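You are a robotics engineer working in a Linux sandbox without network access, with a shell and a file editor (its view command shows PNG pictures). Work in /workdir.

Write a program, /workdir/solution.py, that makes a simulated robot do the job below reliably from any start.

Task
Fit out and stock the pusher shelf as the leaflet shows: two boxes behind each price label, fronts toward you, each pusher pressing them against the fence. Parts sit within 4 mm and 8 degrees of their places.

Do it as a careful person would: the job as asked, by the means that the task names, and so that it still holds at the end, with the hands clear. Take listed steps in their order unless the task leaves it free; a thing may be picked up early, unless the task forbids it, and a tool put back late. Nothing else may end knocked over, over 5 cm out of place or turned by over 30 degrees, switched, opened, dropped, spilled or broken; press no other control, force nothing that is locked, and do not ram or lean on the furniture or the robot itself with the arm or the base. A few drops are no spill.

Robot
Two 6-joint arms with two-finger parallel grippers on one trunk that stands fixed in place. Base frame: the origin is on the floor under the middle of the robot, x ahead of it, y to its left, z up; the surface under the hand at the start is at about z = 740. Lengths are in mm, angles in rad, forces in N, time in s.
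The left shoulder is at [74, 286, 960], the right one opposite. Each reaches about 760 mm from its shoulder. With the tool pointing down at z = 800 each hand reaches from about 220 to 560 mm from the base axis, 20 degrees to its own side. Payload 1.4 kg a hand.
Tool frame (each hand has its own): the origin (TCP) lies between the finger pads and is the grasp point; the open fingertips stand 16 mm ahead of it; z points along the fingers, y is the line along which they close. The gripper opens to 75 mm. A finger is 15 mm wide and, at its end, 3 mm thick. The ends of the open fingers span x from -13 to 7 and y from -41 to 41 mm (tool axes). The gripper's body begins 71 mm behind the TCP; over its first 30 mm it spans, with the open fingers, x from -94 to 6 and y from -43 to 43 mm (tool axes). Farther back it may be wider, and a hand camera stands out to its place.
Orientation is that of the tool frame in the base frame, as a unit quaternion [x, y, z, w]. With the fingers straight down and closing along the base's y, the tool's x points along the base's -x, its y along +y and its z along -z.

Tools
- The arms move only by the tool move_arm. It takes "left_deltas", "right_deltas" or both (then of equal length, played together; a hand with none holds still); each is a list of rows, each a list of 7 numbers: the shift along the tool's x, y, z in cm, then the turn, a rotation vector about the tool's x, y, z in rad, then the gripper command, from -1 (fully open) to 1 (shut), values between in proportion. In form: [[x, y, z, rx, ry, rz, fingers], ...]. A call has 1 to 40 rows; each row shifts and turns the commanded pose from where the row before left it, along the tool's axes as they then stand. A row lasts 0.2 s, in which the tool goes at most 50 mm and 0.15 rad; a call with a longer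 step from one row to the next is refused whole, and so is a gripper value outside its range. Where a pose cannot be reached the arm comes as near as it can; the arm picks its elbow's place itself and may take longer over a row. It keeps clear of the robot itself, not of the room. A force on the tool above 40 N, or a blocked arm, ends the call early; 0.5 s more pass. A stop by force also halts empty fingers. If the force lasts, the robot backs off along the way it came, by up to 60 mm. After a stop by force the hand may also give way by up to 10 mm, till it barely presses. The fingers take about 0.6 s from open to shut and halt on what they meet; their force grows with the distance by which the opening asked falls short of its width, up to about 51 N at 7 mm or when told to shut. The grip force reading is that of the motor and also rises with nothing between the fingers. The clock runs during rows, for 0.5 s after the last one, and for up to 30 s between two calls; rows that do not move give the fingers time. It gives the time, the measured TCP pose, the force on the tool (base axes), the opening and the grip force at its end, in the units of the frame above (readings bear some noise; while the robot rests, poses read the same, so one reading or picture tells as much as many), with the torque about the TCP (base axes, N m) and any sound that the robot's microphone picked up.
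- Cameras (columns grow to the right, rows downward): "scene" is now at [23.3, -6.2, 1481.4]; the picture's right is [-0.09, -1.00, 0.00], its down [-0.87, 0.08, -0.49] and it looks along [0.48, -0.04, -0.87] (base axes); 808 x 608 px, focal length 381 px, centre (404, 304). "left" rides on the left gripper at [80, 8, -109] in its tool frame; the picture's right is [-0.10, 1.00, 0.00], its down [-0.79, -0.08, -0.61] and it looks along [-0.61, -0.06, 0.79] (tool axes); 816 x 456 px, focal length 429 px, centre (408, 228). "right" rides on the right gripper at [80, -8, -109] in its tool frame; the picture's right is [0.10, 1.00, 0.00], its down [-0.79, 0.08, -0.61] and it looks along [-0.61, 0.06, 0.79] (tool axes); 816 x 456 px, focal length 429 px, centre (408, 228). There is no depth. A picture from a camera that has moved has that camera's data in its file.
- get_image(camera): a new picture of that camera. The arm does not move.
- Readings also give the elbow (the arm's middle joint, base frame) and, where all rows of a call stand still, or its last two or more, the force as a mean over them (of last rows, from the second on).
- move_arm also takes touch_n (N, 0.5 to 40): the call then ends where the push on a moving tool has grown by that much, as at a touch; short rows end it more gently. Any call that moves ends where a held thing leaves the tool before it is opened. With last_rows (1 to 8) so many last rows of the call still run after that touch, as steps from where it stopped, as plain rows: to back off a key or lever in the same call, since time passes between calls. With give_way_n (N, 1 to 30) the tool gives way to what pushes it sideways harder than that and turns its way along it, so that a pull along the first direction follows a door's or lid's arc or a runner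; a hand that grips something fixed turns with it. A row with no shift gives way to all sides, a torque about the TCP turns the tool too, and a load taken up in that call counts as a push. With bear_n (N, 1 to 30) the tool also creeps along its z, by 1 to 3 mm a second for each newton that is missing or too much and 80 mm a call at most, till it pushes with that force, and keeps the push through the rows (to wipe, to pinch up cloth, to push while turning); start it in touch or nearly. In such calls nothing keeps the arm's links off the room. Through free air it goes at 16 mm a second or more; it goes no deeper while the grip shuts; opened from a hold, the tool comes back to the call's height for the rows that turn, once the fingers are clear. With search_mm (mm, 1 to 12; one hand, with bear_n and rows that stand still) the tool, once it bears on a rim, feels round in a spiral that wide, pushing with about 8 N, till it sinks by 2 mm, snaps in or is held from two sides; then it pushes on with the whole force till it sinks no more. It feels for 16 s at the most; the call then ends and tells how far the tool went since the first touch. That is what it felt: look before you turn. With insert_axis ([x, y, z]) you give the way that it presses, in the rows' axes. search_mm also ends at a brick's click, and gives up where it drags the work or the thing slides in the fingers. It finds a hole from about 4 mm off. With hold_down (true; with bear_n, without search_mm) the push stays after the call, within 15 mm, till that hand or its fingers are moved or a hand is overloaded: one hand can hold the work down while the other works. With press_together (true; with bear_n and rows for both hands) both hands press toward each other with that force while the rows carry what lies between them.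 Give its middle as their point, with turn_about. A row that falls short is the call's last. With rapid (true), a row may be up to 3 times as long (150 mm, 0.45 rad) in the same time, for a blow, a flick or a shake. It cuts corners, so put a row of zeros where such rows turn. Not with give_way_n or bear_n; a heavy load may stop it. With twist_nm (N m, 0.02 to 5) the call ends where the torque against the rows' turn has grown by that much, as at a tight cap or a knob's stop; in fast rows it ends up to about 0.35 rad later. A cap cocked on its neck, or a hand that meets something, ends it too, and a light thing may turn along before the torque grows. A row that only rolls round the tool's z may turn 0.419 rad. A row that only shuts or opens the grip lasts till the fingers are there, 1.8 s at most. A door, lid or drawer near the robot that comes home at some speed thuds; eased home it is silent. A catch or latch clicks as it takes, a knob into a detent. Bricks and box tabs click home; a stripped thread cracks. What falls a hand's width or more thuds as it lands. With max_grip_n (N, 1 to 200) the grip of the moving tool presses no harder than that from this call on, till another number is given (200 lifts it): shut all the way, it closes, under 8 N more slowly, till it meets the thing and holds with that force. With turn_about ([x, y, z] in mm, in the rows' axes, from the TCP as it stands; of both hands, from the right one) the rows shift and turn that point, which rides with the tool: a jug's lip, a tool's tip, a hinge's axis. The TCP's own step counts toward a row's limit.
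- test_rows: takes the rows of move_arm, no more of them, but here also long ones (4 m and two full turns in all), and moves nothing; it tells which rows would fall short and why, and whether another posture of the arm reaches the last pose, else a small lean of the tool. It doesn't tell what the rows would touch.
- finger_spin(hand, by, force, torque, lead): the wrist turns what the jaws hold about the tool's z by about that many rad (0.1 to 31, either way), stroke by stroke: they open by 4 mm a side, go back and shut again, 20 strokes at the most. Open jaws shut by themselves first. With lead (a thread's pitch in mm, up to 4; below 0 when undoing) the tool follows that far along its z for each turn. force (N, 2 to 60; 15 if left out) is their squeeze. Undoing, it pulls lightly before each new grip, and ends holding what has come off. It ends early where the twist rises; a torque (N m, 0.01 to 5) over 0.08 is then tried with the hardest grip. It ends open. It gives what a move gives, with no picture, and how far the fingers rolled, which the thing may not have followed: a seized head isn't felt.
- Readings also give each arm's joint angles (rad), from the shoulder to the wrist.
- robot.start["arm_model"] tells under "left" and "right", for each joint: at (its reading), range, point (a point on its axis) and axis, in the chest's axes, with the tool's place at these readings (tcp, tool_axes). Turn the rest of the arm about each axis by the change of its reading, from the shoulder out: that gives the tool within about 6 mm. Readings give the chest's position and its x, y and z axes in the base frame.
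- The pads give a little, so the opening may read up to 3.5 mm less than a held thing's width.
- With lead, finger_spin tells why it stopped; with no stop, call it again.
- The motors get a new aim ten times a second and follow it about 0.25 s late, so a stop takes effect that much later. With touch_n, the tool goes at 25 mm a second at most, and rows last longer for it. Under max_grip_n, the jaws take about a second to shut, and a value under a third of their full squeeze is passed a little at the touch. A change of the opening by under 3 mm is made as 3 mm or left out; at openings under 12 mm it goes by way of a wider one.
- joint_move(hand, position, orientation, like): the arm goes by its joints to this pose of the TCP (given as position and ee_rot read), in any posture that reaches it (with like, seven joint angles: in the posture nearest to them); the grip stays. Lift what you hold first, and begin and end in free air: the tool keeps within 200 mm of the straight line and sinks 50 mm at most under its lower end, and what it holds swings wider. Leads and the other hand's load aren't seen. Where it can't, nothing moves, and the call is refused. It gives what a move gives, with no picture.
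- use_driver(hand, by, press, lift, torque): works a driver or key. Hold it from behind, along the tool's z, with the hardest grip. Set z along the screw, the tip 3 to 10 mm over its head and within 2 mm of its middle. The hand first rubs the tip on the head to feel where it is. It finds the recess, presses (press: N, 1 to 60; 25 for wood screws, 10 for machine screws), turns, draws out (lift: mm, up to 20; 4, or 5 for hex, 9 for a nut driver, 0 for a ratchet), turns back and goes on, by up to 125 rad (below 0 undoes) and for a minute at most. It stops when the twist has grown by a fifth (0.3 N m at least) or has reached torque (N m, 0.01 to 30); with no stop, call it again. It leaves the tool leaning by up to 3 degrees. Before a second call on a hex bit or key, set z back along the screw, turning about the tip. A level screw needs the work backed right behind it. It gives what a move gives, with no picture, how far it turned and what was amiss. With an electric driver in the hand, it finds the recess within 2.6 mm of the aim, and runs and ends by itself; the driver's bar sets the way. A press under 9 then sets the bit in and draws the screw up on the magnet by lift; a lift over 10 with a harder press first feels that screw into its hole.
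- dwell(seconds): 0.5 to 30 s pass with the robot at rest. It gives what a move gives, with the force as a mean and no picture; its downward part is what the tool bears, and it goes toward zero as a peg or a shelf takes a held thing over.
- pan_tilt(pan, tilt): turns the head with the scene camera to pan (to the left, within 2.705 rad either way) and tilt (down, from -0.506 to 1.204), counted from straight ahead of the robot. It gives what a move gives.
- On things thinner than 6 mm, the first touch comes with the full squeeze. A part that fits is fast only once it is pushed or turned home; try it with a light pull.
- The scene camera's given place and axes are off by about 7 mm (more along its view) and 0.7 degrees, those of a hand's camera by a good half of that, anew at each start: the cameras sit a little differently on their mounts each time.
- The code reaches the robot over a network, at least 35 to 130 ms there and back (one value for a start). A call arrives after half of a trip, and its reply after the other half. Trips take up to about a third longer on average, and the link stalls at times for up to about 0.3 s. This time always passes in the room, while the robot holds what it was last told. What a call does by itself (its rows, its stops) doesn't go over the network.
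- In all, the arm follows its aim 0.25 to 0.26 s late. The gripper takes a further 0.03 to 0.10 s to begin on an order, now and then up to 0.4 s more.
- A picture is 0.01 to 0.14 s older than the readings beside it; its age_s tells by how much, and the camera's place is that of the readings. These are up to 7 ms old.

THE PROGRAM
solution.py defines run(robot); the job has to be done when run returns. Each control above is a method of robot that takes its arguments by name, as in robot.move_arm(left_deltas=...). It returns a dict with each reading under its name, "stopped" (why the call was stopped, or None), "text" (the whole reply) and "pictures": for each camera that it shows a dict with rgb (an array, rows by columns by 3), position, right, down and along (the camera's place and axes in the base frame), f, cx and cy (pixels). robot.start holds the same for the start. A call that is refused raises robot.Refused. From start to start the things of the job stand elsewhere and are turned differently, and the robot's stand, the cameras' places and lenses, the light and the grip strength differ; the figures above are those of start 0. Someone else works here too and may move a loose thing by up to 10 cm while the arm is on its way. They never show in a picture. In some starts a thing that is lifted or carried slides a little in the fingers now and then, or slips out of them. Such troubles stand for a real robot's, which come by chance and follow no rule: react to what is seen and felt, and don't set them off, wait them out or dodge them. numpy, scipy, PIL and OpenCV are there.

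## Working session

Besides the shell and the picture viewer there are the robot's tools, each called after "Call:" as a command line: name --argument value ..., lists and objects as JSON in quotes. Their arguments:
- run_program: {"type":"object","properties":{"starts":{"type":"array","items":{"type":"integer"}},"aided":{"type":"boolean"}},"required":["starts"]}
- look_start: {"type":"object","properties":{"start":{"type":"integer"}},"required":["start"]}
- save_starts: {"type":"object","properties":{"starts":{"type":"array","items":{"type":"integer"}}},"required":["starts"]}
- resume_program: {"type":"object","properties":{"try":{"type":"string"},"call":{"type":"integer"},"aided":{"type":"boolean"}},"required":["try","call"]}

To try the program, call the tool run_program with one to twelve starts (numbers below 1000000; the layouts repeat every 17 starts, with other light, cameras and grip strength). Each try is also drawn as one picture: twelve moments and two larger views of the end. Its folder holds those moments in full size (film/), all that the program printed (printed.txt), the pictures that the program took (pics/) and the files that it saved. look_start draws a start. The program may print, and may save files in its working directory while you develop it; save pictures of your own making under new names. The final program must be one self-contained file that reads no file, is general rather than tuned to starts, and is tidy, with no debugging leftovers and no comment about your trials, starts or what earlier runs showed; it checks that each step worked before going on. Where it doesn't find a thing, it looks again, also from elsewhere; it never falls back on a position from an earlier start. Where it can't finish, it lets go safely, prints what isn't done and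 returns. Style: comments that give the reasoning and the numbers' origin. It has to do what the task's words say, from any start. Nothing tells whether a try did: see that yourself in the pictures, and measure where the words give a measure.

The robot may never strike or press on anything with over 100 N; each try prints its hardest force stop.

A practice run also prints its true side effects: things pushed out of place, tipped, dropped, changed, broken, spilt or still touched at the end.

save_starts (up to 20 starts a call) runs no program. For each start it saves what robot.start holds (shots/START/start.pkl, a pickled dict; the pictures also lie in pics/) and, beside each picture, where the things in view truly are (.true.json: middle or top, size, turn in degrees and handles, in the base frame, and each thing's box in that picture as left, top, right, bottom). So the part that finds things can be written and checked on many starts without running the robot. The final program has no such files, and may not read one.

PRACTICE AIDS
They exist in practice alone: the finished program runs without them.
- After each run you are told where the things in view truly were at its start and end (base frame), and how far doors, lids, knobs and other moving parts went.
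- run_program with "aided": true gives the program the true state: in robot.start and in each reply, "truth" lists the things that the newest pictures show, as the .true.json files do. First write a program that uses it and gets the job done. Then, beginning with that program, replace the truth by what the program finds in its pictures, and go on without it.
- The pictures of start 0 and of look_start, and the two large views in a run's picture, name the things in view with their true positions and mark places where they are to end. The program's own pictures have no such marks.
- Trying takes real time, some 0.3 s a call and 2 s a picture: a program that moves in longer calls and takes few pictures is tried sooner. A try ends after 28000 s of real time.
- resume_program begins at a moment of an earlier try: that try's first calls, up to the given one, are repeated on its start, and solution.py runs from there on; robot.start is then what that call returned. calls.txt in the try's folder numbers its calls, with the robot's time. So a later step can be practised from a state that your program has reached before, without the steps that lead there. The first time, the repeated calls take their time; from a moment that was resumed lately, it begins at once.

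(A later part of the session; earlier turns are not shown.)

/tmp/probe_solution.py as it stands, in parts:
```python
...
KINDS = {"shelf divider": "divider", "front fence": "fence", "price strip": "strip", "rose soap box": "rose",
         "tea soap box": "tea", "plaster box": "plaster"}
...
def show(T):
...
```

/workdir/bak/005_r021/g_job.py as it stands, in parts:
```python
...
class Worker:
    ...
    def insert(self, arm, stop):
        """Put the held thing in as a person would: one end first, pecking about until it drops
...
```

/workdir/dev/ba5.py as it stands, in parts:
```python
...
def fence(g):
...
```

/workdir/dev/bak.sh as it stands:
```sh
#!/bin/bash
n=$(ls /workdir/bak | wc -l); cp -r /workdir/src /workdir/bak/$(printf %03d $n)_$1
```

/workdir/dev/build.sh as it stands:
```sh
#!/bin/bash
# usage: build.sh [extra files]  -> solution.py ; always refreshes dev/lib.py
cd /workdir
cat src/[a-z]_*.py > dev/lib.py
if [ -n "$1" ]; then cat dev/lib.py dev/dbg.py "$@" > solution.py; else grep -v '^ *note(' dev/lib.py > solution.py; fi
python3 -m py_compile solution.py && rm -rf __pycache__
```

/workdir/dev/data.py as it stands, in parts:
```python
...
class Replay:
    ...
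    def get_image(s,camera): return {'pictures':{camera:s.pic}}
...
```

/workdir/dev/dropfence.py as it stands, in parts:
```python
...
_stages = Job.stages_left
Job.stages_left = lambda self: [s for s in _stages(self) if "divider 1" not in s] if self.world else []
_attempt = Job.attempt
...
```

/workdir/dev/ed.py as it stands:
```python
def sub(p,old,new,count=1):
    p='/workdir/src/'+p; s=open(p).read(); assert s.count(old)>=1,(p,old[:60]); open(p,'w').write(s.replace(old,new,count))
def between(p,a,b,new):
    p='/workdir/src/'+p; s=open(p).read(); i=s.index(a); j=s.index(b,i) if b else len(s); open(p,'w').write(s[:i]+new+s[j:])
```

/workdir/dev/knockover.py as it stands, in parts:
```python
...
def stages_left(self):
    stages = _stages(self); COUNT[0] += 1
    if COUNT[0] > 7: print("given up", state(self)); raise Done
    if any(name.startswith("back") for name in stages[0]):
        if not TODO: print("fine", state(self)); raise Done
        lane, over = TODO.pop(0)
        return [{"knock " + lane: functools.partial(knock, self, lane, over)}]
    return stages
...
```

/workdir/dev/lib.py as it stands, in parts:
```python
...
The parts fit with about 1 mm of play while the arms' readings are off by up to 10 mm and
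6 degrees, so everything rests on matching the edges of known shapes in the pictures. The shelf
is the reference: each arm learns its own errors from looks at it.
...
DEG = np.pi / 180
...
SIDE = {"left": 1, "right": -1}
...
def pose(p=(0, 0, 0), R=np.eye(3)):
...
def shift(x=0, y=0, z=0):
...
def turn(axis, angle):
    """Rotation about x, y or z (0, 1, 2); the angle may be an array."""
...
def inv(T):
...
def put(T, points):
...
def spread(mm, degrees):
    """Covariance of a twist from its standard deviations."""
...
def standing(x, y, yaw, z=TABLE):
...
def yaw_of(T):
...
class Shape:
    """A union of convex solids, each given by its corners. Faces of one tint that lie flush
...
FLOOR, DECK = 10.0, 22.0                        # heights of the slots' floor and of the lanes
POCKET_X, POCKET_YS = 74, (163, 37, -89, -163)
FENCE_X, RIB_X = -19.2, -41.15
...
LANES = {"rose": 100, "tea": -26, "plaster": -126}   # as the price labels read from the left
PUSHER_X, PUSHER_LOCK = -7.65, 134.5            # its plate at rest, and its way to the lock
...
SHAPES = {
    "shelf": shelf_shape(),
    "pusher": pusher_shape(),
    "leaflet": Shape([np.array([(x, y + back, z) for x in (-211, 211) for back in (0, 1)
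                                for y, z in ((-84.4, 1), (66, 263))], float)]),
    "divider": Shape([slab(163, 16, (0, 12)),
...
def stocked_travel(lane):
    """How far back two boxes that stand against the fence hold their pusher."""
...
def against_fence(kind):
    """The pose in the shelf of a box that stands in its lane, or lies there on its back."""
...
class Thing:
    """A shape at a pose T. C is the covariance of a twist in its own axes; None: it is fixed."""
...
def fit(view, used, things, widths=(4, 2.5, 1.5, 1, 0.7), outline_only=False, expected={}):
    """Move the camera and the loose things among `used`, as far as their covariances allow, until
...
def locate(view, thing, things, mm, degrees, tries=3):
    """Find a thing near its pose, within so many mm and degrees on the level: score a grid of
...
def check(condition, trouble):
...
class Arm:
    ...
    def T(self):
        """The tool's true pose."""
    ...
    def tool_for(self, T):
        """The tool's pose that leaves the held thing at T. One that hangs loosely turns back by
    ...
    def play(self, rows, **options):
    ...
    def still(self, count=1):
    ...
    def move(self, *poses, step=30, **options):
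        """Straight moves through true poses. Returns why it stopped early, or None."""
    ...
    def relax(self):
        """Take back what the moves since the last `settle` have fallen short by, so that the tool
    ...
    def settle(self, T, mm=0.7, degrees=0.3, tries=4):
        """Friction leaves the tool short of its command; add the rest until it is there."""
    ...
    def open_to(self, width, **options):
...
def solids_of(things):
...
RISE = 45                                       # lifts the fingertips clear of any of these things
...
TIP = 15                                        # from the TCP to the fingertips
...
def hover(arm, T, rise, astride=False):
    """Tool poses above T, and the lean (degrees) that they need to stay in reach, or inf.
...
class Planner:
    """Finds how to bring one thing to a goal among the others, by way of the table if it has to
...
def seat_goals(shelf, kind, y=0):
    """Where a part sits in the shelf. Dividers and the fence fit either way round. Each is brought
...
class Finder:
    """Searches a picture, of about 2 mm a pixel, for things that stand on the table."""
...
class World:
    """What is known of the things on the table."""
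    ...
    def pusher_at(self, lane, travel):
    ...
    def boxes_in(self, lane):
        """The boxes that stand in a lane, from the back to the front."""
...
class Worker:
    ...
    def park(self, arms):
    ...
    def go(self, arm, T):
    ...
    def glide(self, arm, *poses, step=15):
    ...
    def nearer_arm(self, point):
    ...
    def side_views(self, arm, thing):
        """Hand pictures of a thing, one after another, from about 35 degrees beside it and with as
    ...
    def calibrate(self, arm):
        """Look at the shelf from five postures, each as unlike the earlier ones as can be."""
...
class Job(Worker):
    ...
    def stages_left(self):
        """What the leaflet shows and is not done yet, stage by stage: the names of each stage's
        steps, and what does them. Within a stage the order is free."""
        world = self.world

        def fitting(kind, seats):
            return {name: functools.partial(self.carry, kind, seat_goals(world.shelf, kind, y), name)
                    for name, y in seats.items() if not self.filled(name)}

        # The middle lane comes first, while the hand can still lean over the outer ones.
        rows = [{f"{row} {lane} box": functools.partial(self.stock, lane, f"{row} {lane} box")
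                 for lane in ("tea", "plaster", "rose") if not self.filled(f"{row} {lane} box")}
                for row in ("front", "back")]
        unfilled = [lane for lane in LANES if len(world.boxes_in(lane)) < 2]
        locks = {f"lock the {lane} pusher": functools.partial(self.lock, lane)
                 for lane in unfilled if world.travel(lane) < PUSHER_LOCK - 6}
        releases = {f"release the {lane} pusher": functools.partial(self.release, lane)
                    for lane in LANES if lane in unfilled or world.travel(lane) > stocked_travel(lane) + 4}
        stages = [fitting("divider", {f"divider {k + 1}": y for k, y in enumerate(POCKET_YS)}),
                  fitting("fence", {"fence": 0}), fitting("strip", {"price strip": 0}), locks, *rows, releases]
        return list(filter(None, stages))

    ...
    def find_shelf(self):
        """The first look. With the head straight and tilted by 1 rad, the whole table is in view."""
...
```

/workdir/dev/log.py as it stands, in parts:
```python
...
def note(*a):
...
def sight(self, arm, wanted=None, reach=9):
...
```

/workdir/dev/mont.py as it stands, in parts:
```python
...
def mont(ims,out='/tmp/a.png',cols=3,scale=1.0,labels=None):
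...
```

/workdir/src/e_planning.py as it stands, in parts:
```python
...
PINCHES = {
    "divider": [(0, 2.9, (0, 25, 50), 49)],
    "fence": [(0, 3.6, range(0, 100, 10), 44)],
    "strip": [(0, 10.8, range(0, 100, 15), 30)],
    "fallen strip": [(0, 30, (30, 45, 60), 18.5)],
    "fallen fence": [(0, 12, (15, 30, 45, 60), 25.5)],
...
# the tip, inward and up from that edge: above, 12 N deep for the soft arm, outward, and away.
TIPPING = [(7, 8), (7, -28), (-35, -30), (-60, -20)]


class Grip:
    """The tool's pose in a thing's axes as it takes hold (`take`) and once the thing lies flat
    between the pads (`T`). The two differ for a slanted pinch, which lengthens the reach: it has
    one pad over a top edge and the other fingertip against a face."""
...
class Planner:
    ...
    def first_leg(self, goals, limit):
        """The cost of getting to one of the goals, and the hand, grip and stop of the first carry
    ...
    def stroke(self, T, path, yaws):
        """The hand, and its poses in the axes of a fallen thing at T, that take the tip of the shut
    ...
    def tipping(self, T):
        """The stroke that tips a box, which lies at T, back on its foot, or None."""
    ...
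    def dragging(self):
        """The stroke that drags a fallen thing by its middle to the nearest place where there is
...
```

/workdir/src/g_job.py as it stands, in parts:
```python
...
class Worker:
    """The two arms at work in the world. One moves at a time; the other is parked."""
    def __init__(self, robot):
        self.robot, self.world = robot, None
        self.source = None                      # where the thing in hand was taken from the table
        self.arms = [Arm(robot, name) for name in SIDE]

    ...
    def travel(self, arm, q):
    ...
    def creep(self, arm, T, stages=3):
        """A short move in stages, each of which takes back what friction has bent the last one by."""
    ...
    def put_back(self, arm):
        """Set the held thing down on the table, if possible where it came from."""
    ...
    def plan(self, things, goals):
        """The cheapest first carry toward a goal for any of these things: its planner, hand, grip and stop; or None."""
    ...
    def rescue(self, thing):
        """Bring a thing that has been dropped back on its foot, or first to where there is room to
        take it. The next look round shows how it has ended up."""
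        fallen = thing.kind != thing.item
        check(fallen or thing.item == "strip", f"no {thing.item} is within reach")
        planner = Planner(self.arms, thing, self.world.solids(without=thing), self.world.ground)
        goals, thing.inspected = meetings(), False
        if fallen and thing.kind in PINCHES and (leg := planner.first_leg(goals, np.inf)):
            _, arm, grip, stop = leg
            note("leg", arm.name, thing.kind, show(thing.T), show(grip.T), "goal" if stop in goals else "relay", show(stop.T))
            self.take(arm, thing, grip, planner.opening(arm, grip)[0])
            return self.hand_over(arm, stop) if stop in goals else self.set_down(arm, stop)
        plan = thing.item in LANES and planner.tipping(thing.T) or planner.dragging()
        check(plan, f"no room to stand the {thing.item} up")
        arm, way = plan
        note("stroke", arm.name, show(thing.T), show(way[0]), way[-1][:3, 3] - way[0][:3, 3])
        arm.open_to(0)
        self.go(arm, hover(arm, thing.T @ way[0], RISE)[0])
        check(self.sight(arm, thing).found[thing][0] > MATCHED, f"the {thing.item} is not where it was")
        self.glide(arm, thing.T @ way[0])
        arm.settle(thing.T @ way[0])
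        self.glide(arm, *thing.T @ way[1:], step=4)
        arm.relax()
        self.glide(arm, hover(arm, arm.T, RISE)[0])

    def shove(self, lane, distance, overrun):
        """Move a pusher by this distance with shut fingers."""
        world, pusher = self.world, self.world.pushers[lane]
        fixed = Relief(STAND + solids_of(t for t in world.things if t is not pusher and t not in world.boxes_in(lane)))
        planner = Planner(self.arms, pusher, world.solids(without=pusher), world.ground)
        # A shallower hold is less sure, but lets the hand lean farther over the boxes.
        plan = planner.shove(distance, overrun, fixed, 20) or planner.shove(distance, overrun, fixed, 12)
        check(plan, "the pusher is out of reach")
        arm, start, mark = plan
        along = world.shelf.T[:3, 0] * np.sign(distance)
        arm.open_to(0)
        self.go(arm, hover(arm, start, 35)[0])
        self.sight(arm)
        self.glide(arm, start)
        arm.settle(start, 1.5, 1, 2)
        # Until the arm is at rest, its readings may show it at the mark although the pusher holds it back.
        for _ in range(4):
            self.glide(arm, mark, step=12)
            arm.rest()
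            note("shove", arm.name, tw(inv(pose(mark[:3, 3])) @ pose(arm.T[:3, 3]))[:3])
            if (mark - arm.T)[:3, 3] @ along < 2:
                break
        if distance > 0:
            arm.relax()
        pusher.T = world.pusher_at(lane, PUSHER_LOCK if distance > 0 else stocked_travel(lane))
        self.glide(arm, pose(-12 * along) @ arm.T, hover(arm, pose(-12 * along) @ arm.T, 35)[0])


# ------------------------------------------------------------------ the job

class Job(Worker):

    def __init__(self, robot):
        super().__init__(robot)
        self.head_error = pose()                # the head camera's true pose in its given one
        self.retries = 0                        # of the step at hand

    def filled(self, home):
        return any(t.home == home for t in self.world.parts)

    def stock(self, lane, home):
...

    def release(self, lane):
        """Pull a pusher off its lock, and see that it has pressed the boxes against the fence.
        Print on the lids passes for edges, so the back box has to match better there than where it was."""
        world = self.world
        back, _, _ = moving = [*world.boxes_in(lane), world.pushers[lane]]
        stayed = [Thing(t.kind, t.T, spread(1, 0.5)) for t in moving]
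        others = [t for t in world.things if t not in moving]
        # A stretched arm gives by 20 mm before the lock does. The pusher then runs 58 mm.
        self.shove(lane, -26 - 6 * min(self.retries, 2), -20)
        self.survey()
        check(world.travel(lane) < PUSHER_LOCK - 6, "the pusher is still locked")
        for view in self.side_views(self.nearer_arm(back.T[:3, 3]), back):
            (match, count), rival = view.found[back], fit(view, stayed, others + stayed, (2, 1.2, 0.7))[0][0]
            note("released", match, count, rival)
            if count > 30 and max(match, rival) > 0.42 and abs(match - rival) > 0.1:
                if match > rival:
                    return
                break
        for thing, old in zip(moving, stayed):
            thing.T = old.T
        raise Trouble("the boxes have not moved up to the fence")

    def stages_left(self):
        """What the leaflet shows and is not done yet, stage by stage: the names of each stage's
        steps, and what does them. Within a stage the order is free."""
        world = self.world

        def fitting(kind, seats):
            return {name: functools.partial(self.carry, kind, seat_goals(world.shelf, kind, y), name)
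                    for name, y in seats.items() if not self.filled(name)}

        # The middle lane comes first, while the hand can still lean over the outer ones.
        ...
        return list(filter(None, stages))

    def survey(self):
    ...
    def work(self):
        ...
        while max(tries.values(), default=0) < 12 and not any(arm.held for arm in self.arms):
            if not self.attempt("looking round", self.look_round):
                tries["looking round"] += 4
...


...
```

```bash
cd /workdir; cat > /tmp/e.py <<'EOF'
exec(open('dev/ed.py').read())
sub('e_planning.py', """TIPPING = [(7, 8), (7, -28), (-35, -30), (-60, -20)]
""", """TIPPING = [(7, 8), (7, -28), (-35, -30), (-60, -20)]

# A fence that lies level on the shelf's front leaves a finger no room between its foot and the pushers.
# Pressed 10 mm from its top edge, which juts out over the rib, it tips and slides down toward the table.
TIPPING_OFF = [(0, 30, 14), (0, 30, -4), (0, 37, -14)]
""")
sub('g_job.py', """        if fallen and thing.kind in PINCHES and (leg := planner.first_leg(goals, np.inf)):
""", """        level = thing.kind == "fallen fence" and thing.on_shelf and thing.T[2, 2] > 0.9
        if fallen and thing.kind in PINCHES and not level and (leg := planner.first_leg(goals, np.inf)):
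""")
sub('g_job.py', """        plan = thing.item in LANES and planner.tipping(thing.T) or planner.dragging()
""", """        plan = (planner.stroke(thing.T, TIPPING_OFF, [180]) if level else
                thing.item in LANES and planner.tipping(thing.T) or planner.dragging())
""")
EOF
python3 /tmp/e.py; dev/build.sh dev/log.py dev/afterslip.py; grep -E "rival|stance|at grip|leg" runs/075_start238/log.txt | head -40
```

```text
[71 662]       rival fence [-47.6   1.6   0.    0.    0.  -89.2] 0.31 411
[71 662]       rival fallen fence [-49.   -6.    0.    0.    0.  -89.2] 0.32 207
[71 662]       rival fallen fence [-59.7   1.8  -0.   -0.   -0.   90.8] 0.16 427
[71 662]       rival fallen fence [-29.8   7.5  22.2   7.   -0.1  90.8] 0.54 413
[71 662]    stance fallen fence 0.28 241 fallen fence [426.6 -51.3 762.2   7.   -0.1  90.9] 0.54 413
[71 662]       rival fallen fence [-29.9   3.2  33.7 -47.    0.4  90.3] 0.26 333
[71 662]       rival fence [-19.9  10.2  10.    0.   -0.  -89.2] 0.31 291
[71 662]       rival fence [-25.6   6.5  15.8   0.   -2.  -91.3] 0.3 296
[71 662]       rival fence [-25.9   3.   16.1   0.1   2.  -87.2] 0.32 303
[71 662]       rival fence [-15.9  11.2  22.    0.   -0.  -89.2] 0.34 362
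[74 672]       rival strip [-143.   -93.1   -0.     0.     0.   -95.4] 0.8 248
[74 672]       rival fallen strip [-135.6  -84.6    0.     0.     0.   -95.5] 0.39 240
[77 678] leg right fallen fence [426.3 -51.5 762.3   7.   -0.1  91.2] [ 30.    0.   25.5 180.   10.  180. ] goal [340.   0. 890.  45.   0.   0.]
[92 696]    at grip [ 0.85  0.53  5.7   0.23  0.36 -0.32] 0.5
[104 715]       rival fence [-30.1   8.6   0.   -0.   -0.   90.9] 0.33 242
[104 715]       rival fallen fence [-11.5   2.6  -0.   -0.   -0.   90.8] 0.41 272
[104 715]       rival fallen fence [-28.2   8.7   0.    0.    0.  -89.5] 0.0 0
[104 715]       rival fallen fence [-29.1   7.   22.2   7.   -0.1  90.9] 0.39 577
[104 715]       rival fallen fence [-27.6   1.2  36.1 -47.    0.5  90.4] 0.21 464
[104 715]       rival fence [ -6.7   5.9  10.   -0.   -0.  -89.1] 0.3 367
[104 715]       rival fence [-11.5   8.   15.7   0.   -2.  -90.7] 0.19 502
[104 715]       rival fence [-11.7   3.   16.1   0.1   2.  -87.7] 0.23 460
[104 715]       rival fence [-16.9   1.1  22.   -0.   -0.  -89.7] 0.18 546
[107 723]       rival fence [-31.6   1.1   0.   -0.   -0.   90.9] 0.55 185
[107 723]       rival fallen fence [-7.1  8.3  0.  -0.  -0.  90.9] 0.45 108
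[107 723]       rival fallen fence [-29.2   7.9   0.    0.    0.  -89.1] 0.0 0
[107 723]       rival fallen fence [-29.2   7.9  22.2   7.   -0.1  90.9] 0.61 435
[107 723]       rival fallen fence [-28.9   8.2  34.8 -47.    0.4  90.4] 0.32 340
[107 723]       rival fence [-20.7   0.4  10.   -0.   -0.  -89.2] 0.37 292
[107 723]       rival fence [-10.8   7.   15.8   0.   -2.  -91.1] 0.41 386
[107 723]       rival fence [-26.    0.7  16.    0.1   2.  -87.5] 0.4 347
[107 723]       rival fence [-16.4   8.5  22.   -0.   -0.  -89.2] 0.44 414
[110 730] leg right fallen fence [427.2 -50.9 762.2   7.   -0.1  91. ] [ 15.    0.   25.5 180.    0.  180. ] goal [340.   0. 890.  45.   0.   0.]
[126 749]    at grip [ 1.36  1.69  6.66 -0.42  0.58  0.07] 0.33
[138 767]       rival fence [-30.2   7.4   0.   -0.   -0.   90.8] 0.37 236
[138 767]       rival fallen fence [-10.4  -8.1   0.   -0.   -0.   90.8] 0.39 251
[138 767]       rival fallen fence [-12.3  17.5  -0.    0.    0.  -89.2] 0.64 91
[138 767]       rival fallen fence [-29.    7.4  22.1   7.   -0.1  90.9] 0.39 566
[138 767]       rival fallen fence [-27.7   0.4  36.  -47.    0.5  90.4] 0.2 455
[138 767]       rival fence [ -7.    2.8  10.   -0.   -0.  -89.8] 0.23 392
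```

Call:
resume_program --try "073_start238" --call 321 --aided true

```text
start 238: the program crashed; ended at 770 s after 140 calls; force stops 0; side effects: pt fence is still touched; picture: runs/076_start238/film.png
truly, at the start (base frame, mm): shelf divider middle [461.0, -290.0, 773.0], turned -95.0 degrees; shelf divider middle [360.0, -353.0, 773.0], turned -80.0 degrees; shelf divider middle [430.0, -412.0, 773.0], turned -87.0 degrees; shelf divider middle [427.0, -508.0, 773.0], turned -80.0 degrees; front fence middle [381.0, -72.0, 763.0], turned -89.0 degrees; rose soap box middle [302.0, 168.0, 781.0], turned -88.0 degrees; rose soap box middle [491.0, 240.0, 781.0], turned -101.0 degrees; tea soap box middle [377.0, 250.0, 781.0], turned -82.0 degrees; tea soap box middle [641.0, 254.0, 781.0], turned 92.0 degrees; plaster box middle [431.0, 363.0, 785.0], turned -84.0 degrees; plaster box middle [555.0, 397.0, 785.0], turned -116.0 degrees; price strip middle [314.0, -143.0, 755.0], turned -95.0 degrees; right pusher middle [456.0, -176.0, 788.0], slid to -0.0 (shut 0.0, open 135.0); middle pusher middle [456.0, -76.0, 788.0], slid to -0.0 (shut 0.0, open 135.0); left pusher middle [456.0, 50.0, 788.0], slid to -0.0 (shut 0.0, open 135.0)
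truly, at the end (base frame, mm): shelf divider middle [530.0, -13.0, 783.0], turned -90.0 degrees; shelf divider middle [530.0, -213.0, 783.0], turned -90.0 degrees; shelf divider middle [530.0, -139.0, 783.0], turned -90.0 degrees; shelf divider middle [530.0, 113.0, 783.0], turned -90.0 degrees; front fence middle [339.0, -2.0, 907.0], turned 0.0 degrees; rose soap box middle [302.0, 168.0, 781.0], turned -88.0 degrees; rose soap box middle [491.0, 240.0, 781.0], turned -101.0 degrees; tea soap box middle [377.0, 250.0, 781.0], turned -82.0 degrees; tea soap box middle [641.0, 254.0, 781.0], turned 92.0 degrees; plaster box middle [431.0, 363.0, 785.0], turned -84.0 degrees; plaster box middle [555.0, 397.0, 785.0], turned -116.0 degrees; price strip middle [314.0, -143.0, 755.0], turned -95.0 degrees; left pusher middle [456.0, 50.0, 788.0], slid to -0.0 (shut 0.0, open 135.0); middle pusher middle [456.0, -76.0, 788.0], slid to -0.0 (shut 0.0, open 135.0); right pusher middle [456.0, -176.0, 788.0], slid to -0.0 (shut 0.0, open 135.0)
truly, parts that move: right pusher slides from 0 (shut) to 135 (open) mm: -0 at the start, -0 to -0 on the way, -0 at the end; middle pusher slides from 0 (shut) to 135 (open) mm: -0 at the start, -0 to -0 on the way, -0 at the end; left pusher slides from 0 (shut) to 135 (open) mm: -0 at the start, -0 to -0 on the way, -0 at the end
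74 fence [('fallen fence', [-30.0, 7.0, 22.0, 7.0, -0.0, 91.0])] [([-45.0, 8.0, 29.0], -89.0, 86)]
99 fence [('fallen fence', [-35.0, 8.0, 29.0, -47.0, -0.0, 90.0])] [([-49.0, 7.0, 20.0], -90.0, 144)]
real 161 cpu 85 calls 138
Traceback (most recent call last):
  File "solution.py", line 2573, in run
    with contextlib.suppress(Done): _run1(robot)
                                    ~~~~~^^^^^^^
  File "solution.py", line 2505, in run
    _run(SPY)
    ~~~~^^^^^
  File "solution.py", line 2370, in run
    job.work()
    ~~~~~~~~^^
  File "solution.py", line 2362, in work
    self.attempt(name, stages[0][name])
    ~~~~~~~~~~~~^^^^^^^^^^^^^^^^^^^^^^^
  File "solution.py", line 2565, in attempt
    ok = _attempt(self, name, action)
  File "solution.py", line 2343, in attempt
    self.recover(k == 4) if k else action()
                                   ~~~~~~^^
  File "solution.py", line 2111, in carry
    return self.rescue(min(spare, key=lambda t: t in loose))
           ~~~~~~~~~~~^^^^^^^^^^^^^^^^^^^^^^^^^^^^^^^^^^^^^^
  File "solution.py", line 2180, in rescue
    return self.hand_over(arm, stop) if stop in goals else self.set_down(arm, stop)
           ~~~~~~~~~~~~~~^^^^^^^^^^^
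  File "solution.py", line 2166, in hand_over
    self.put_back(taker)
    ~~~~~~~~~~~~~^^^^^^^
  File "solution.py", line 1994, in put_back
    stop = planner.resting_place(arm, arm.tool_for(pose()), self.source)
  File "solution.py", line 1188, in resting_place
    spots = np.vstack([wish[None], self.spots()])
                       ~~~~^^^^^^
TypeError: 'NoneType' object is not subscriptable
```

```bash
cd /workdir; cat > /tmp/e.py <<'EOF'
exec(open('dev/ed.py').read())
sub('g_job.py', """        self.source = None                      # where the thing in hand was taken from the table
""", """        self.source = pose()                    # where the thing in hand was taken from the table
""")
EOF
python3 /tmp/e.py; dev/build.sh dev/log.py dev/afterslip.py; grep -E "rival|stance|at grip|leg|stroke" runs/076_start238/log.txt | tail -22
```

```text
[71 661]       rival fallen fence [-29.9   7.6  22.3   7.   -0.1  90.9] 0.52 415
[71 661]    stance fallen fence 0.35 215 fallen fence [426.5 -51.2 762.3   7.   -0.1  90.9] 0.52 415
[71 661]       rival fallen fence [-29.9   9.3  33.7 -47.    0.3  90.3] 0.25 335
[71 661]       rival fence [-20.    5.3  10.    0.   -0.  -89.3] 0.3 265
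[71 661]       rival fence [ -9.7   6.1  15.8   0.   -2.  -91.2] 0.32 325
[71 661]       rival fence [-26.1   3.5  16.1   0.1   2.  -87.2] 0.32 308
[71 661]       rival fence [-16.1   7.1  22.    0.   -0.  -89.2] 0.28 366
[74 671]       rival strip [-142.9  -93.    -0.     0.     0.   -95.4] 0.8 247
[74 671]       rival fallen strip [-136.   -90.2    0.     0.     0.   -95.5] 0.41 239
[77 677] stroke right [426.3 -51.5 762.3   7.   -0.1  91.2] [  -0.    35.1   28.1 -160.     0.   180. ] [  0.   7. -28.]
[99 709]       rival fence [-30.   20.2   0.    0.   -0.   90.1] 0.32 245
[99 709]       rival fallen fence [-24.2   4.3  -0.   -0.   -0.   89.9] 0.38 278
[99 709]       rival fallen fence [-27.8  10.8   0.    0.    0.  -90.1] 0.0 0
[99 709]       rival fallen fence [-26.2   0.8  21.8   7.    0.   89.9] 0.25 557
[99 709]       rival fallen fence [-34.6   7.7  28.7 -47.   -0.   90. ] 0.58 436
[99 709]    stance fallen fence 0.25 555 fallen fence [421.8 -51.2 768.7 -47.   -0.   90.1] 0.58 436
[99 709]       rival fence [-19.6   4.5  10.    0.    0.  -90.1] 0.31 422
[99 709]       rival fence [-24.2  -0.7  16.    0.1  -2.  -91.6] 0.25 479
[99 709]       rival fence [-24.2   0.7  16.    0.1   2.  -88.5] 0.24 475
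[99 709]       rival fence [-15.4  -2.3  22.    0.    0.  -90.1] 0.22 532
[102 720] leg left fallen fence [421.8 -51.2 768.7 -47.   -0.   90.1] [-15.    0.   25.5 180.    0.   -0. ] goal [340.   0. 890.  45.   0. 180.]
[114 736]    at grip [-1.09  2.9  -1.56 -0.08  0.07 -0.44] 0.83
```

Call:
resume_program --try "073_start249" --call 406 --aided true

```text
start 249: the program ran to its end; ended at 1058 s after 198 calls; force stops 0; side effects: none; picture: runs/077_start249/film.png
truly, at the start (base frame, mm): shelf divider middle [460.0, -208.0, 773.0], turned -92.0 degrees; shelf divider middle [495.0, -247.0, 773.0], turned -93.0 degrees; shelf divider middle [452.0, -305.0, 773.0], turned -102.0 degrees; shelf divider middle [505.0, -381.0, 773.0], turned -99.0 degrees; front fence middle [407.0, 22.0, 763.0], turned -85.0 degrees; rose soap box middle [364.0, 312.0, 781.0], turned -105.0 degrees; rose soap box middle [548.0, 319.0, 781.0], turned -96.0 degrees; tea soap box middle [455.0, 323.0, 781.0], turned -75.0 degrees; tea soap box middle [668.0, 318.0, 781.0], turned -13.0 degrees; plaster box middle [365.0, 475.0, 785.0], turned -60.0 degrees; plaster box middle [534.0, 455.0, 785.0], turned -63.0 degrees; price strip middle [332.0, 39.0, 755.0], turned -91.0 degrees
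truly, at the end (base frame, mm): shelf divider middle [580.0, -113.0, 783.0], turned -90.0 degrees; shelf divider middle [580.0, 87.0, 783.0], turned 90.0 degrees; shelf divider middle [580.0, 213.0, 783.0], turned 90.0 degrees; shelf divider middle [580.0, -39.0, 783.0], turned -90.0 degrees; front fence middle [487.0, 50.0, 773.0], turned 90.0 degrees; rose soap box middle [364.0, 312.0, 781.0], turned -105.0 degrees; rose soap box middle [548.0, 319.0, 781.0], turned -96.0 degrees; tea soap box middle [455.0, 323.0, 781.0], turned -75.0 degrees; tea soap box middle [668.0, 318.0, 781.0], turned -13.0 degrees; plaster box middle [365.0, 475.0, 785.0], turned -60.0 degrees; plaster box middle [534.0, 455.0, 785.0], turned -63.0 degrees; price strip middle [332.0, 39.0, 755.0], turned -91.0 degrees
truly, parts that move: left pusher slides from 0 (shut) to 135 (open) mm: -0 at the start, -0 to -0 on the way, -0 at the end; middle pusher slides from 0 (shut) to 135 (open) mm: -0 at the start, -0 to 0.9 on the way, -0 at the end; right pusher slides from 0 (shut) to 135 (open) mm: -0 at the start, -0 to -0 on the way, -0 at the end
77 fence [('fallen fence', [-25.0, -1.0, 22.0, 7.0, 0.0, 89.0])] [([-40.0, -1.0, 29.0], -91.0, 87)]
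98 fence [('fallen fence', [-34.0, -0.0, 29.0, -47.0, -0.0, 90.0])] [([-49.0, 0.0, 20.0], -90.0, 144)]
157 fence [('fence', [-116.0, 19.0, -0.0, 0.0, -0.0, -91.0])] [([-116.0, 19.0, 23.0], 89.0, 0)]
end [([-19.0, 0.0, 33.0], 90.0, 0)]
real 206 cpu 105 calls 196
```

```bash
cd /workdir; dev/bak.sh r077; ls runs/073_start240/pics | grep png | awk -F_ '$1>=840' | tr '\n' ' '; python3 -c "
import sys,glob; sys.path.insert(0,'dev')
from mont import *
f=sorted([p for p in glob.glob('runs/073_start240/pics/*.png') if 860<=int(p.split('/')[-1].split('_')[0])<=925],key=lambda p:int(p.split('/')[-1].split('_')[0]))
f=[x for x in f if 'scene' not in x][:6]
mont([Image.open(x).rotate(180) for x in f],cols=2,labels=[x[-25:] for x in f])
"; cat runs/073_start240/printed.txt
```

```text
1003_scene.png 1007_right.png 1010_right.png 1013_right.png 1019_scene.png 1024_right.png 1034_scene.png 1037_right.png 1040_scene.png 843_left.png 848_left.png 852_left.png 856_scene.png 860_left.png 870_scene.png 873_left.png 876_scene.png 881_left.png 891_scene.png 894_left.png 897_scene.png 901_right.png 916_scene.png 920_right.png 923_right.png 926_right.png 932_scene.png 937_right.png 945_scene.png 948_right.png 951_right.png 955_right.png 961_scene.png 966_right.png 974_scene.png 977_right.png 981_right.png 984_right.png 990_scene.png 995_right.png front rose box: the rose has slipped out of the fingers
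front rose box: the rose has swung round in the fingers
release the plaster pusher: the boxes have not moved up to the fence
release the plaster pusher: the boxes have not moved up to the fence
release the plaster pusher: the boxes have not moved up to the fence
release the plaster pusher: the boxes have not moved up to the fence
The shelf is fitted out and stocked.
```

View /tmp/a.png

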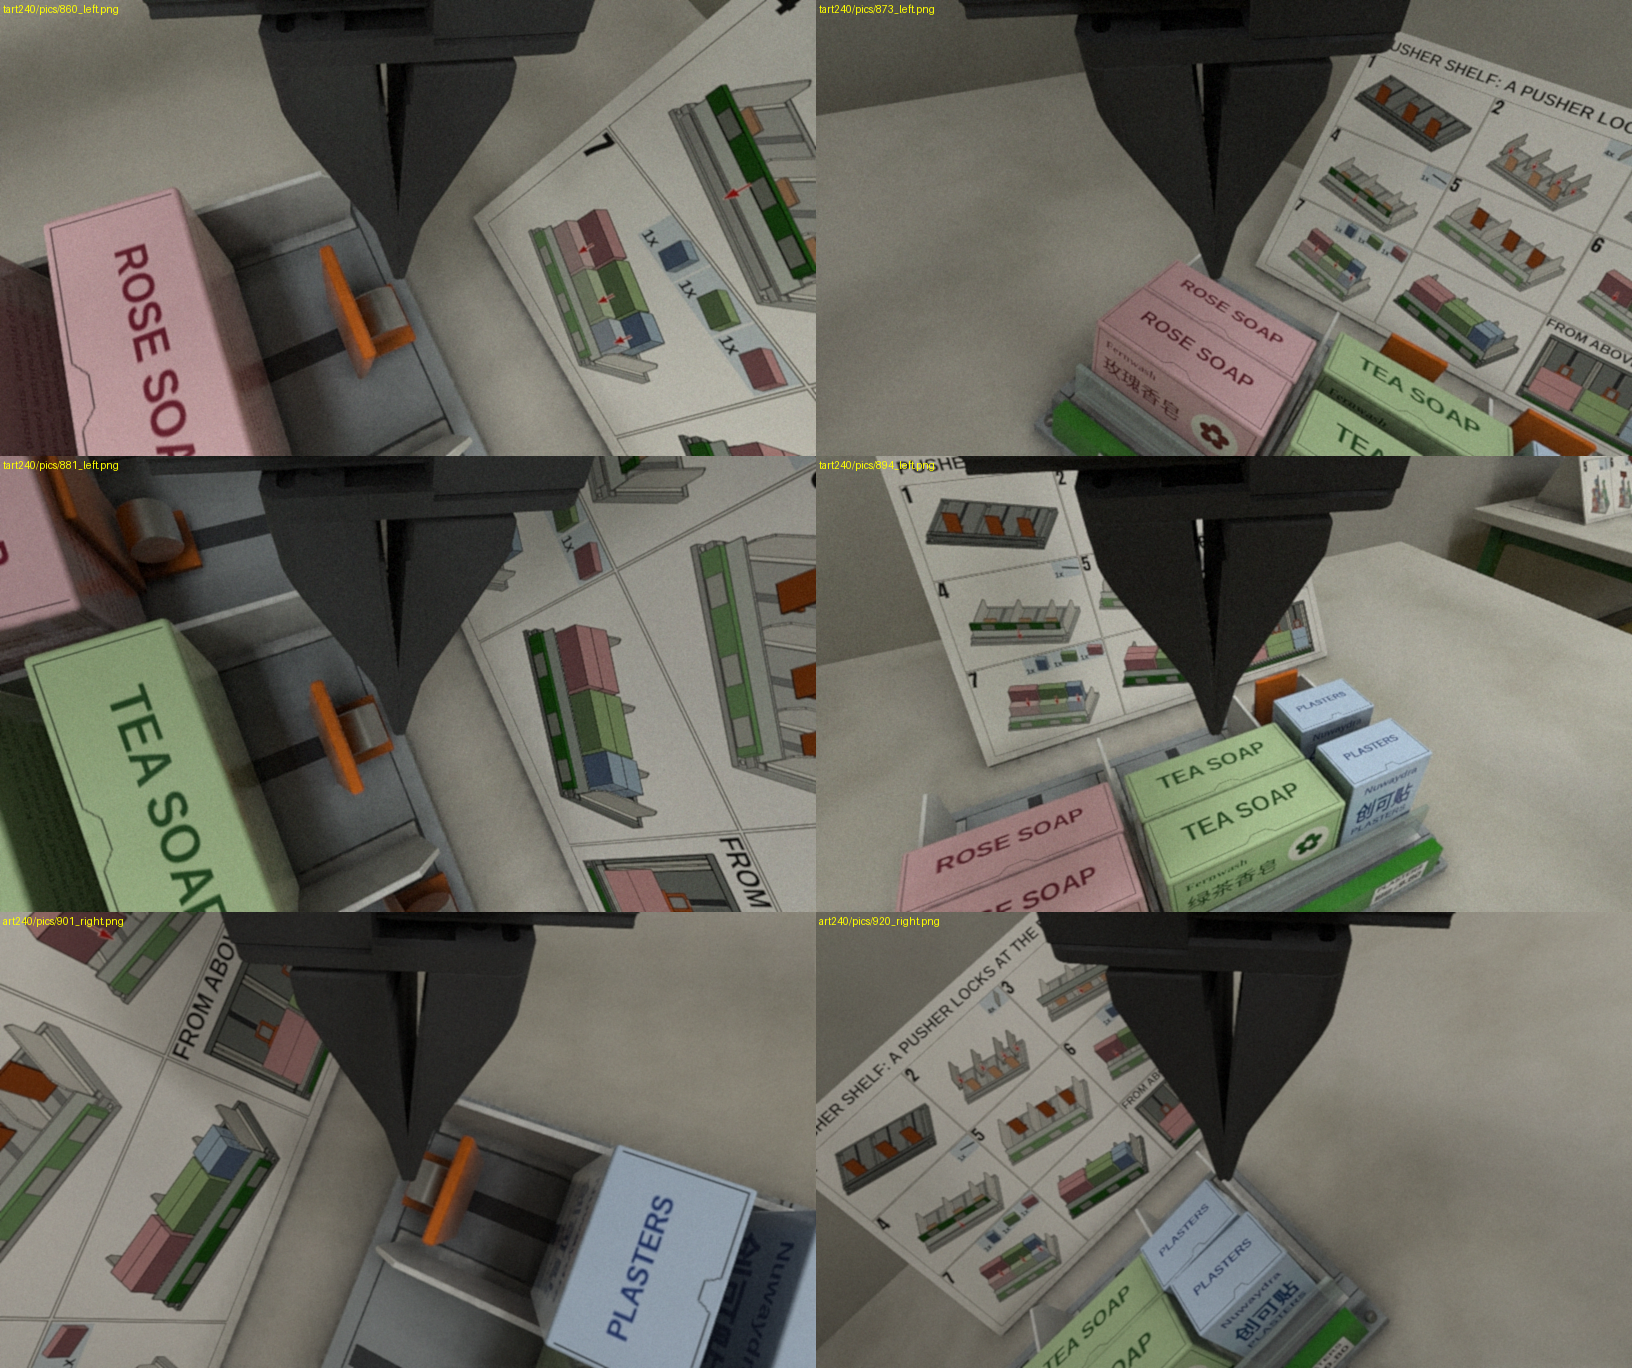

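```bash
cd /workdir; sed -n 870,892p runs/073_start240/calls.txt | tr '\n' ';'; cat > dev/leaning.py <<'EOF'

# ---- for a try resumed with all boxes in and all pushers freed
class Done(Exception): pass
_winit = World.__init__
def winit(self, finder):
    _winit(self, finder)
    def add(kind, T, home):
        t = Thing(kind, T); t.home = home; t.inspected = True; self.parts.append(t)
    for k, y in enumerate(POCKET_YS): add("divider", seat_goals(self.shelf, "divider", y)[0].T, f"divider {k + 1}")
    add("fence", seat_goals(self.shelf, "fence")[0].T, "fence"); add("strip", seat_goals(self.shelf, "strip")[0].T, "price strip")
    for lane in LANES:
        self.pushers[lane].T = self.pusher_at(lane, stocked_travel(lane))
        for k, row in enumerate(("front", "back")):
            add(lane, self.shelf.T @ shift(2 * k * SHAPES[lane].high[1]) @ against_fence(lane), f"{row} {lane} box")
World.__init__ = winit
def shelf(self):
    s = [t for t in SPY.truth if KINDS.get(t["name"]) == "strip"][0]["centre"]
    best = None
    for dx in (-10, 0, 10):
        for dy in (-10, 0, 10):
            T = standing(s[0] + 41 + dx, s[1] + dy, 0); sh = Thing("shelf", T)
            rest = [Thing("divider", seat_goals(sh, "divider", y)[0].T) for y in POCKET_YS] + [Thing("strip", seat_goals(sh, "strip")[0].T)]
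            rest += [Thing(l, T @ shift(2 * k * SHAPES[l].high[1]) @ against_fence(l)) for l in LANES for k in (0, 1)]
            solids = [put(inv(T) @ t.T, c) for t in [sh] + rest for c in t.shape.solids]
            whole = Thing("shelf", T, shape=Shape(solids))
            m = locate(self.view, whole, [whole], 6, 3)[0]
            if not best or m > best[0]: best = m, whole.T
    return Thing("shelf", best[1])
Finder.shelf = shelf
def state(job):
    job.park(job.arms); job.robot.get_image(camera="scene")
    f = [t for t in SPY.truth if KINDS.get(t["name"]) == "strip"][0]["centre"]
    return [(t["name"][:5], round(t["centre"][0] - f[0] - 41, 1), round(t["centre"][1] - f[1]), t["centre"][2], t.get("tilt")) for t in SPY.truth if KINDS.get(t["name"]) in ("plaster", "fence", "tea", "rose") or "pusher" in t["name"]]
def press(job, box, y, depth):
    top = box.shape.high[2]
    planner = Planner(job.arms, box, job.world.solids(without=box), job.world.ground)
    arm, way = planner.stroke(box.T, [(0, y, top + 16)], [0])
    arm.open_to(0); job.go(arm, hover(arm, box.T @ way[0], 20)[0]); job.sight(arm)
    job.glide(arm, box.T @ way[0]); arm.settle(box.T @ way[0], 1.5, 1, 2)
    job.glide(arm, shift(z=-16 - depth) @ box.T @ way[0], step=4)
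    print("  tip", put(inv(box.T) @ arm.T, np.array([0, 0, TIP])), arm.play(arm.still(3)), put(inv(box.T) @ arm.T, np.array([0, 0, TIP])))
    arm.relax(); job.glide(arm, hover(arm, arm.T, RISE)[0])
    print("pressed", box.home, y, depth, state(job))
def looks(job, lane):
    boxes = job.world.boxes_in(lane); keep_T = [b.T for b in boxes]
    for view in job.side_views(job.nearer_arm(boxes[0].T[:3, 3]), boxes[0]):
        print("  view", SPY.calls, [np.round(view.found[b], 2) for b in boxes])
        for b, T in zip(boxes, keep_T): b.T = T
def work(self):
    self.find_shelf()
    print(state(self))
    self.calibrate(self.arms[1])
    looks(self, "plaster")
    back, front = self.world.boxes_in("plaster")
    press(self, back, 0, 14)
    press(self, front, 8, 14)
    press(self, back, 0, 28)
    looks(self, "plaster")
    raise Done
Job.work = work
_run1 = run
def run(robot):
    robot.start["pictures"] = {n: robot.get_image(camera=n)["pictures"][n] for n in SIDE}
    with contextlib.suppress(Done): _run1(robot)
EOF
dev/build.sh dev/log.py dev/leaning.py
```

```text
870 1333.2 s move_arm;871 1334.0 s move_arm;872 1334.0 s get_image;873 1337.6 s move_arm;874 1338.3 s move_arm;875 1339.1 s move_arm;876 1339.2 s get_image;877 1344.0 s move_arm;878 1344.7 s move_arm;879 1344.8 s get_image;880 1350.0 s move_arm;881 1350.7 s move_arm;882 1350.8 s get_image;883 1355.9 s move_arm;884 1357.1 s move_arm;885 1358.0 s move_arm;886 1361.4 s move_arm;887 1362.4 s move_arm;888 1362.4 s get_image;889 1366.9 s move_arm;890 1370.7 s move_arm;891 1371.4 s move_arm;892 1372.2 s move_arm;
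```

Call:
resume_program --try "073_start240" --call 888 --aided true

```text
start 240: the program ran to its end; ended at 1525 s after 88 calls; force stops 0; side effects: none; picture: runs/078_start240/film.png
truly, at the start (base frame, mm): shelf divider middle [433.0, -164.0, 773.0], turned -87.0 degrees; shelf divider middle [300.0, -256.0, 773.0], turned -102.0 degrees; shelf divider middle [502.0, -287.0, 773.0], turned -92.0 degrees; shelf divider middle [508.0, -402.0, 773.0], turned -114.0 degrees; front fence middle [296.0, 124.0, 763.0], turned -87.0 degrees; rose soap box middle [269.0, 379.0, 781.0], turned -89.0 degrees; rose soap box middle [441.0, 330.0, 781.0], turned -83.0 degrees; tea soap box middle [359.0, 316.0, 781.0], turned -88.0 degrees; tea soap box middle [553.0, 352.0, 781.0], turned -92.0 degrees; plaster box middle [362.0, 482.0, 785.0], turned -91.0 degrees; plaster box middle [485.0, 474.0, 785.0], turned -94.0 degrees; price strip middle [235.0, -26.0, 755.0], turned -89.0 degrees; right pusher middle [406.0, -76.0, 788.0], slid to -0.0 (shut 0.0, open 135.0); left pusher middle [406.0, 150.0, 788.0], slid to -0.0 (shut 0.0, open 135.0); middle pusher middle [406.0, 24.0, 788.0], slid to -0.0 (shut 0.0, open 135.0); leaflet middle [737.0, -17.0, 873.0], turned -89.0 degrees
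truly, at the end (base frame, mm): shelf divider middle [480.0, 213.0, 783.0], turned -90.0 degrees; shelf divider middle [480.0, -113.0, 783.0], turned -90.0 degrees; shelf divider middle [480.0, -39.0, 783.0], turned -90.0 degrees; shelf divider middle [481.0, 87.0, 783.0], turned -90.0 degrees; front fence middle [386.0, 49.0, 773.0], turned -90.0 degrees; rose soap box middle [452.0, 150.0, 803.0], turned -90.0 degrees; rose soap box middle [410.0, 151.0, 803.0], turned -90.0 degrees; tea soap box middle [410.0, 22.0, 803.0], turned -90.0 degrees; tea soap box middle [452.0, 22.0, 803.0], turned -90.0 degrees; plaster box middle [408.0, -77.0, 807.0], turned -90.0 degrees; plaster box middle [448.0, -78.0, 807.0], turned -90.0 degrees; price strip middle [365.0, 49.0, 765.0], turned -90.0 degrees; leaflet middle [737.0, -17.0, 873.0], turned -89.0 degrees
truly, parts that move: right pusher slides from 0 (shut) to 135 (open) mm: -0 at the start, -0 to 134.9 on the way, 72.4 at the end; left pusher slides from 0 (shut) to 135 (open) mm: -0 at the start, -0 to 135 on the way, 76.4 at the end; middle pusher slides from 0 (shut) to 135 (open) mm: -0 at the start, -0 to 135 on the way, 76.4 at the end
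[('front', -20.0, 0, 773.0, 4), ('rose ', 45.0, 101, 803.0, 0), ('rose ', 3.0, 102, 803.0, 0), ('tea s', 3.0, -27, 803.0, 0), ('tea s', 45.0, -27, 803.0, 0), ('plast', -1.0, -127, 809.0, 4), ('plast', 39.0, -125, 813.0, 5)]
  view 28 [array([ 0.52, 72.  ]), array([ 0.64, 85.  ])]
  view 32 [array([ 0.38, 85.  ]), array([  0.6, 124. ])]
  view 35 [array([ 0.31, 52.  ]), array([ 0.61, 99.  ])]
  tip [-1.61  6.11 90.8 ] None [-1.19  6.19 90.59]
pressed back plaster box 0 14 [('front', -20.0, 0, 773.0, 2), ('rose ', 46.0, 101, 803.0, 0), ('rose ', 3.0, 102, 803.0, 0), ('tea s', 3.0, -27, 803.0, 0), ('tea s', 45.0, -27, 803.0, 0), ('plast', 2.0, -126, 807.0, 1), ('plast', 42.0, -126, 808.0, 2)]
  tip [ 0.81  8.72 90.33] None [ 0.81  8.73 90.43]
pressed front plaster box 8 14 [('front', -20.0, 0, 773.0, 2), ('rose ', 46.0, 101, 803.0, 0), ('rose ', 4.0, 102, 803.0, 0), ('tea s', 4.0, -27, 803.0, 0), ('tea s', 46.0, -27, 803.0, 0), ('plast', 2.0, -126, 807.0, 0), ('plast', 42.0, -126, 808.0, 2)]
  tip [ 0.97  8.08 88.31] None [ 0.97  8.08 88.31]
pressed back plaster box 0 28 [('front', -20.0, 0, 773.0, 2), ('rose ', 46.0, 101, 803.0, 0), ('rose ', 4.0, 102, 803.0, 0), ('tea s', 4.0, -27, 803.0, 0), ('tea s', 46.0, -27, 803.0, 0), ('plast', 2.0, -126, 807.0, 0), ('plast', 42.0, -127, 807.0, 0)]
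  view 78 [array([ 0.57, 64.  ]), array([ 0.69, 70.  ])]
  view 82 [array([ 0.52, 71.  ]), array([  0.27, 126.  ])]
  view 86 [array([ 0.45, 54.  ]), array([ 0.7, 68. ])]
real 94 cpu 51 calls 86
```

```bash
cd /workdir; cat > /tmp/e.py <<'EOF'
exec(open('dev/ed.py').read())
sub('g_job.py', """        self.glide(arm, pose(-12 * along) @ arm.T, hover(arm, pose(-12 * along) @ arm.T, 35)[0])
""", """        self.glide(arm, pose(-12 * along) @ arm.T, hover(arm, pose(-12 * along) @ arm.T, 35)[0])

    def press_down(self, box):
        \"\"\"The blow of a freed pusher can leave its boxes wedged: they lean on the fence, the back one some
        mm off the lane. A fingertip on that one's lid, sent 20 mm too deep (8 N), sets both on their feet.\"\"\"
        planner = Planner(self.arms, box, self.world.solids(without=box), self.world.ground)
        if plan := planner.stroke(box.T, [(0, 3, box.shape.high[2])], [0]):
            arm, lid = plan[0], box.T @ plan[1][0]
            arm.open_to(0)
            self.go(arm, hover(arm, lid, RISE)[0])
            arm.settle(shift(z=15) @ lid, 1.5, 1, 3)
            self.glide(arm, shift(z=-20) @ lid, step=5)
            arm.relax()
            self.glide(arm, hover(arm, lid, RISE)[0])
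""")
between('g_job.py', "    def release(self, lane):", "    def stages_left(self):", '''    def moved_up(self, moving, stayed):
        """Whether a lane's boxes and pusher are seen at their new poses. Print on the lids passes for
        edges, so the back box has to match better there than where it would have stayed."""
        back, others = moving[0], [t for t in self.world.things if t not in moving]
        for view in self.side_views(self.nearer_arm(back.T[:3, 3]), back):
            (match, count), rival = view.found[back], fit(view, stayed, others + stayed, (2, 1.2, 0.7))[0][0]
            note("released", match, count, rival)
            if count > 30 and max(match, rival) > 0.42 and abs(match - rival) > 0.1:
                return match > rival
        return False

    def release(self, lane):
        """Pull a pusher off its lock, and see that it has pressed the boxes against the fence."""
        world = self.world
        moving = [*world.boxes_in(lane), world.pushers[lane]]
        stayed = [Thing(t.kind, t.T, spread(1, 0.5)) for t in moving]
        try:
            # A stretched arm gives by 20 mm before the lock does. The pusher then runs 58 mm.
            self.shove(lane, -26 - 6 * min(self.retries, 2), -20)
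            self.survey()
            check(world.travel(lane) < PUSHER_LOCK - 6, "the pusher is still locked")
            self.press_down(moving[0])
            check(self.moved_up(moving, stayed), "the boxes have not moved up to the fence")
        except Trouble:
            for thing, old in zip(moving, stayed):
                thing.T = old.T
            raise

''')
EOF
python3 /tmp/e.py; cat dev/ed.py; sed -n '/def moved_up/,/def stages_left/p' src/g_job.py
cat > dev/placefence.py <<'EOF'

# ---- lets the fence go at chosen places on the shelf's front
CASES = [("back-slot", -24.5, 25, 0), ("back-rib", -36, 30, 0), ("fwd-slot", -14.5, 25, -15), ("on-front", -66, 5, 25)]
def truth_of(job, item):
    job.park(job.arms); job.robot.get_image(camera="scene")
    S = SPY.frame @ job.world.shelf.T
    return [((np.array(t["centre"]) - S[:3, 3]).round().tolist(), t["yaw"], t["tilt"]) for t in SPY.truth or [] if KINDS.get(t["name"]) == item]
class Done(Exception): pass
_solids = World.solids
World.solids = lambda self, without=None: _solids(self, without) + solids_of(Thing("divider", seat_goals(self.shelf, "divider", y)[0].T) for y in POCKET_YS)
_seat = Worker.seat_part
DROPPED, N = [0], [0]
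def seat_part(self, arm, stop):
    if N[0] == 3:
        print("fine"); self.put_back(arm); raise Done
    S = self.world.shelf.T
    name, x, z, roll = CASES[({-50: 0, 50: 1, 0: 2, 100: 3}[round((SPY.frame @ S)[1, 3])] + N[0]) % 4]; N[0] += 1
    T = S @ shift(x, 0, z) @ turn(1, roll * DEG) @ shift(-FENCE_X, 0, -FLOOR) @ inv(S) @ stop.T
    self.glide(arm, arm.tool_for(shift(z=25) @ T)); self.sight(arm); self.creep(arm, arm.tool_for(T)); arm.settle(arm.tool_for(T))
    print("drop", SPY.calls, name, end=" ")
    held, arm.held = arm.held, None
    arm.open_to(13); arm.move(arm.T @ shift(z=-40)); arm.held = held; DROPPED[0] = 1
    held.T = T
    try: arm.open_to(0); arm.play(arm.still(3))
    finally: held.T = standing(*T[:2, 3], yaw_of(T))
Worker.seat_part = seat_part
_look = Job.look_round
def look_round(self):
    if DROPPED[0]: print("  ->", truth_of(self, "fence")); DROPPED[0] = 0
    _look(self)
    if N[0]: print("   seen", SPY.calls, [(t.kind, show(inv(self.world.shelf.T) @ t.T).round().tolist()) for t in self.world.parts if t.item == "fence"])
Job.look_round = look_round
_stages = Job.stages_left
Job.stages_left = lambda self: [s for s in _stages(self) if "divider 1" not in s] if self.world else []
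_attempt = Job.attempt
FAILS = [0]
def attempt(self, name, action):
    ok = _attempt(self, name, action)
    FAILS[0] = FAILS[0] + 1 if not ok else 0 if name != "looking round" else FAILS[0]
    if DROPPED[0]: FAILS[0] = 0
    if FAILS[0] > 2 or (name == "looking round" and not ok) or SPY.calls > 600: print("given up", truth_of(self, "fence")); raise Done
    return ok
Job.attempt = attempt
_run2 = run
def run(robot):
    with contextlib.suppress(Done): _run2(robot)
EOF
dev/build.sh dev/log.py dev/placefence.py
```

```text
def sub(p,old,new,count=1):
    p='/workdir/src/'+p; s=open(p).read(); assert s.count(old)>=1,(p,old[:60]); open(p,'w').write(s.replace(old,new,count))
def between(p,a,b,new):
    p='/workdir/src/'+p; s=open(p).read(); i=s.index(a); j=s.index(b,i) if b else len(s); open(p,'w').write(s[:i]+new+s[j:])
    def moved_up(self, moving, stayed):
        """Whether a lane's boxes and pusher are seen at their new poses. Print on the lids passes for
        edges, so the back box has to match better there than where it would have stayed."""
        back, others = moving[0], [t for t in self.world.things if t not in moving]
        for view in self.side_views(self.nearer_arm(back.T[:3, 3]), back):
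            (match, count), rival = view.found[back], fit(view, stayed, others + stayed, (2, 1.2, 0.7))[0][0]
            note("released", match, count, rival)
            if count > 30 and max(match, rival) > 0.42 and abs(match - rival) > 0.1:
                return match > rival
        return False

    def release(self, lane):
        """Pull a pusher off its lock, and see that it has pressed the boxes against the fence."""
        world = self.world
        moving = [*world.boxes_in(lane), world.pushers[lane]]
        stayed = [Thing(t.kind, t.T, spread(1, 0.5)) for t in moving]
        try:
            # A stretched arm gives by 20 mm before the lock does. The pusher then runs 58 mm.
            self.shove(lane, -26 - 6 * min(self.retries, 2), -20)
            self.survey()
            check(world.travel(lane) < PUSHER_LOCK - 6, "the pusher is still locked")
            self.press_down(moving[0])
            check(self.moved_up(moving, stayed), "the boxes have not moved up to the fence")
        except Trouble:
            for thing, old in zip(moving, stayed):
                thing.T = old.T
            raise

    def stages_left(self):
```

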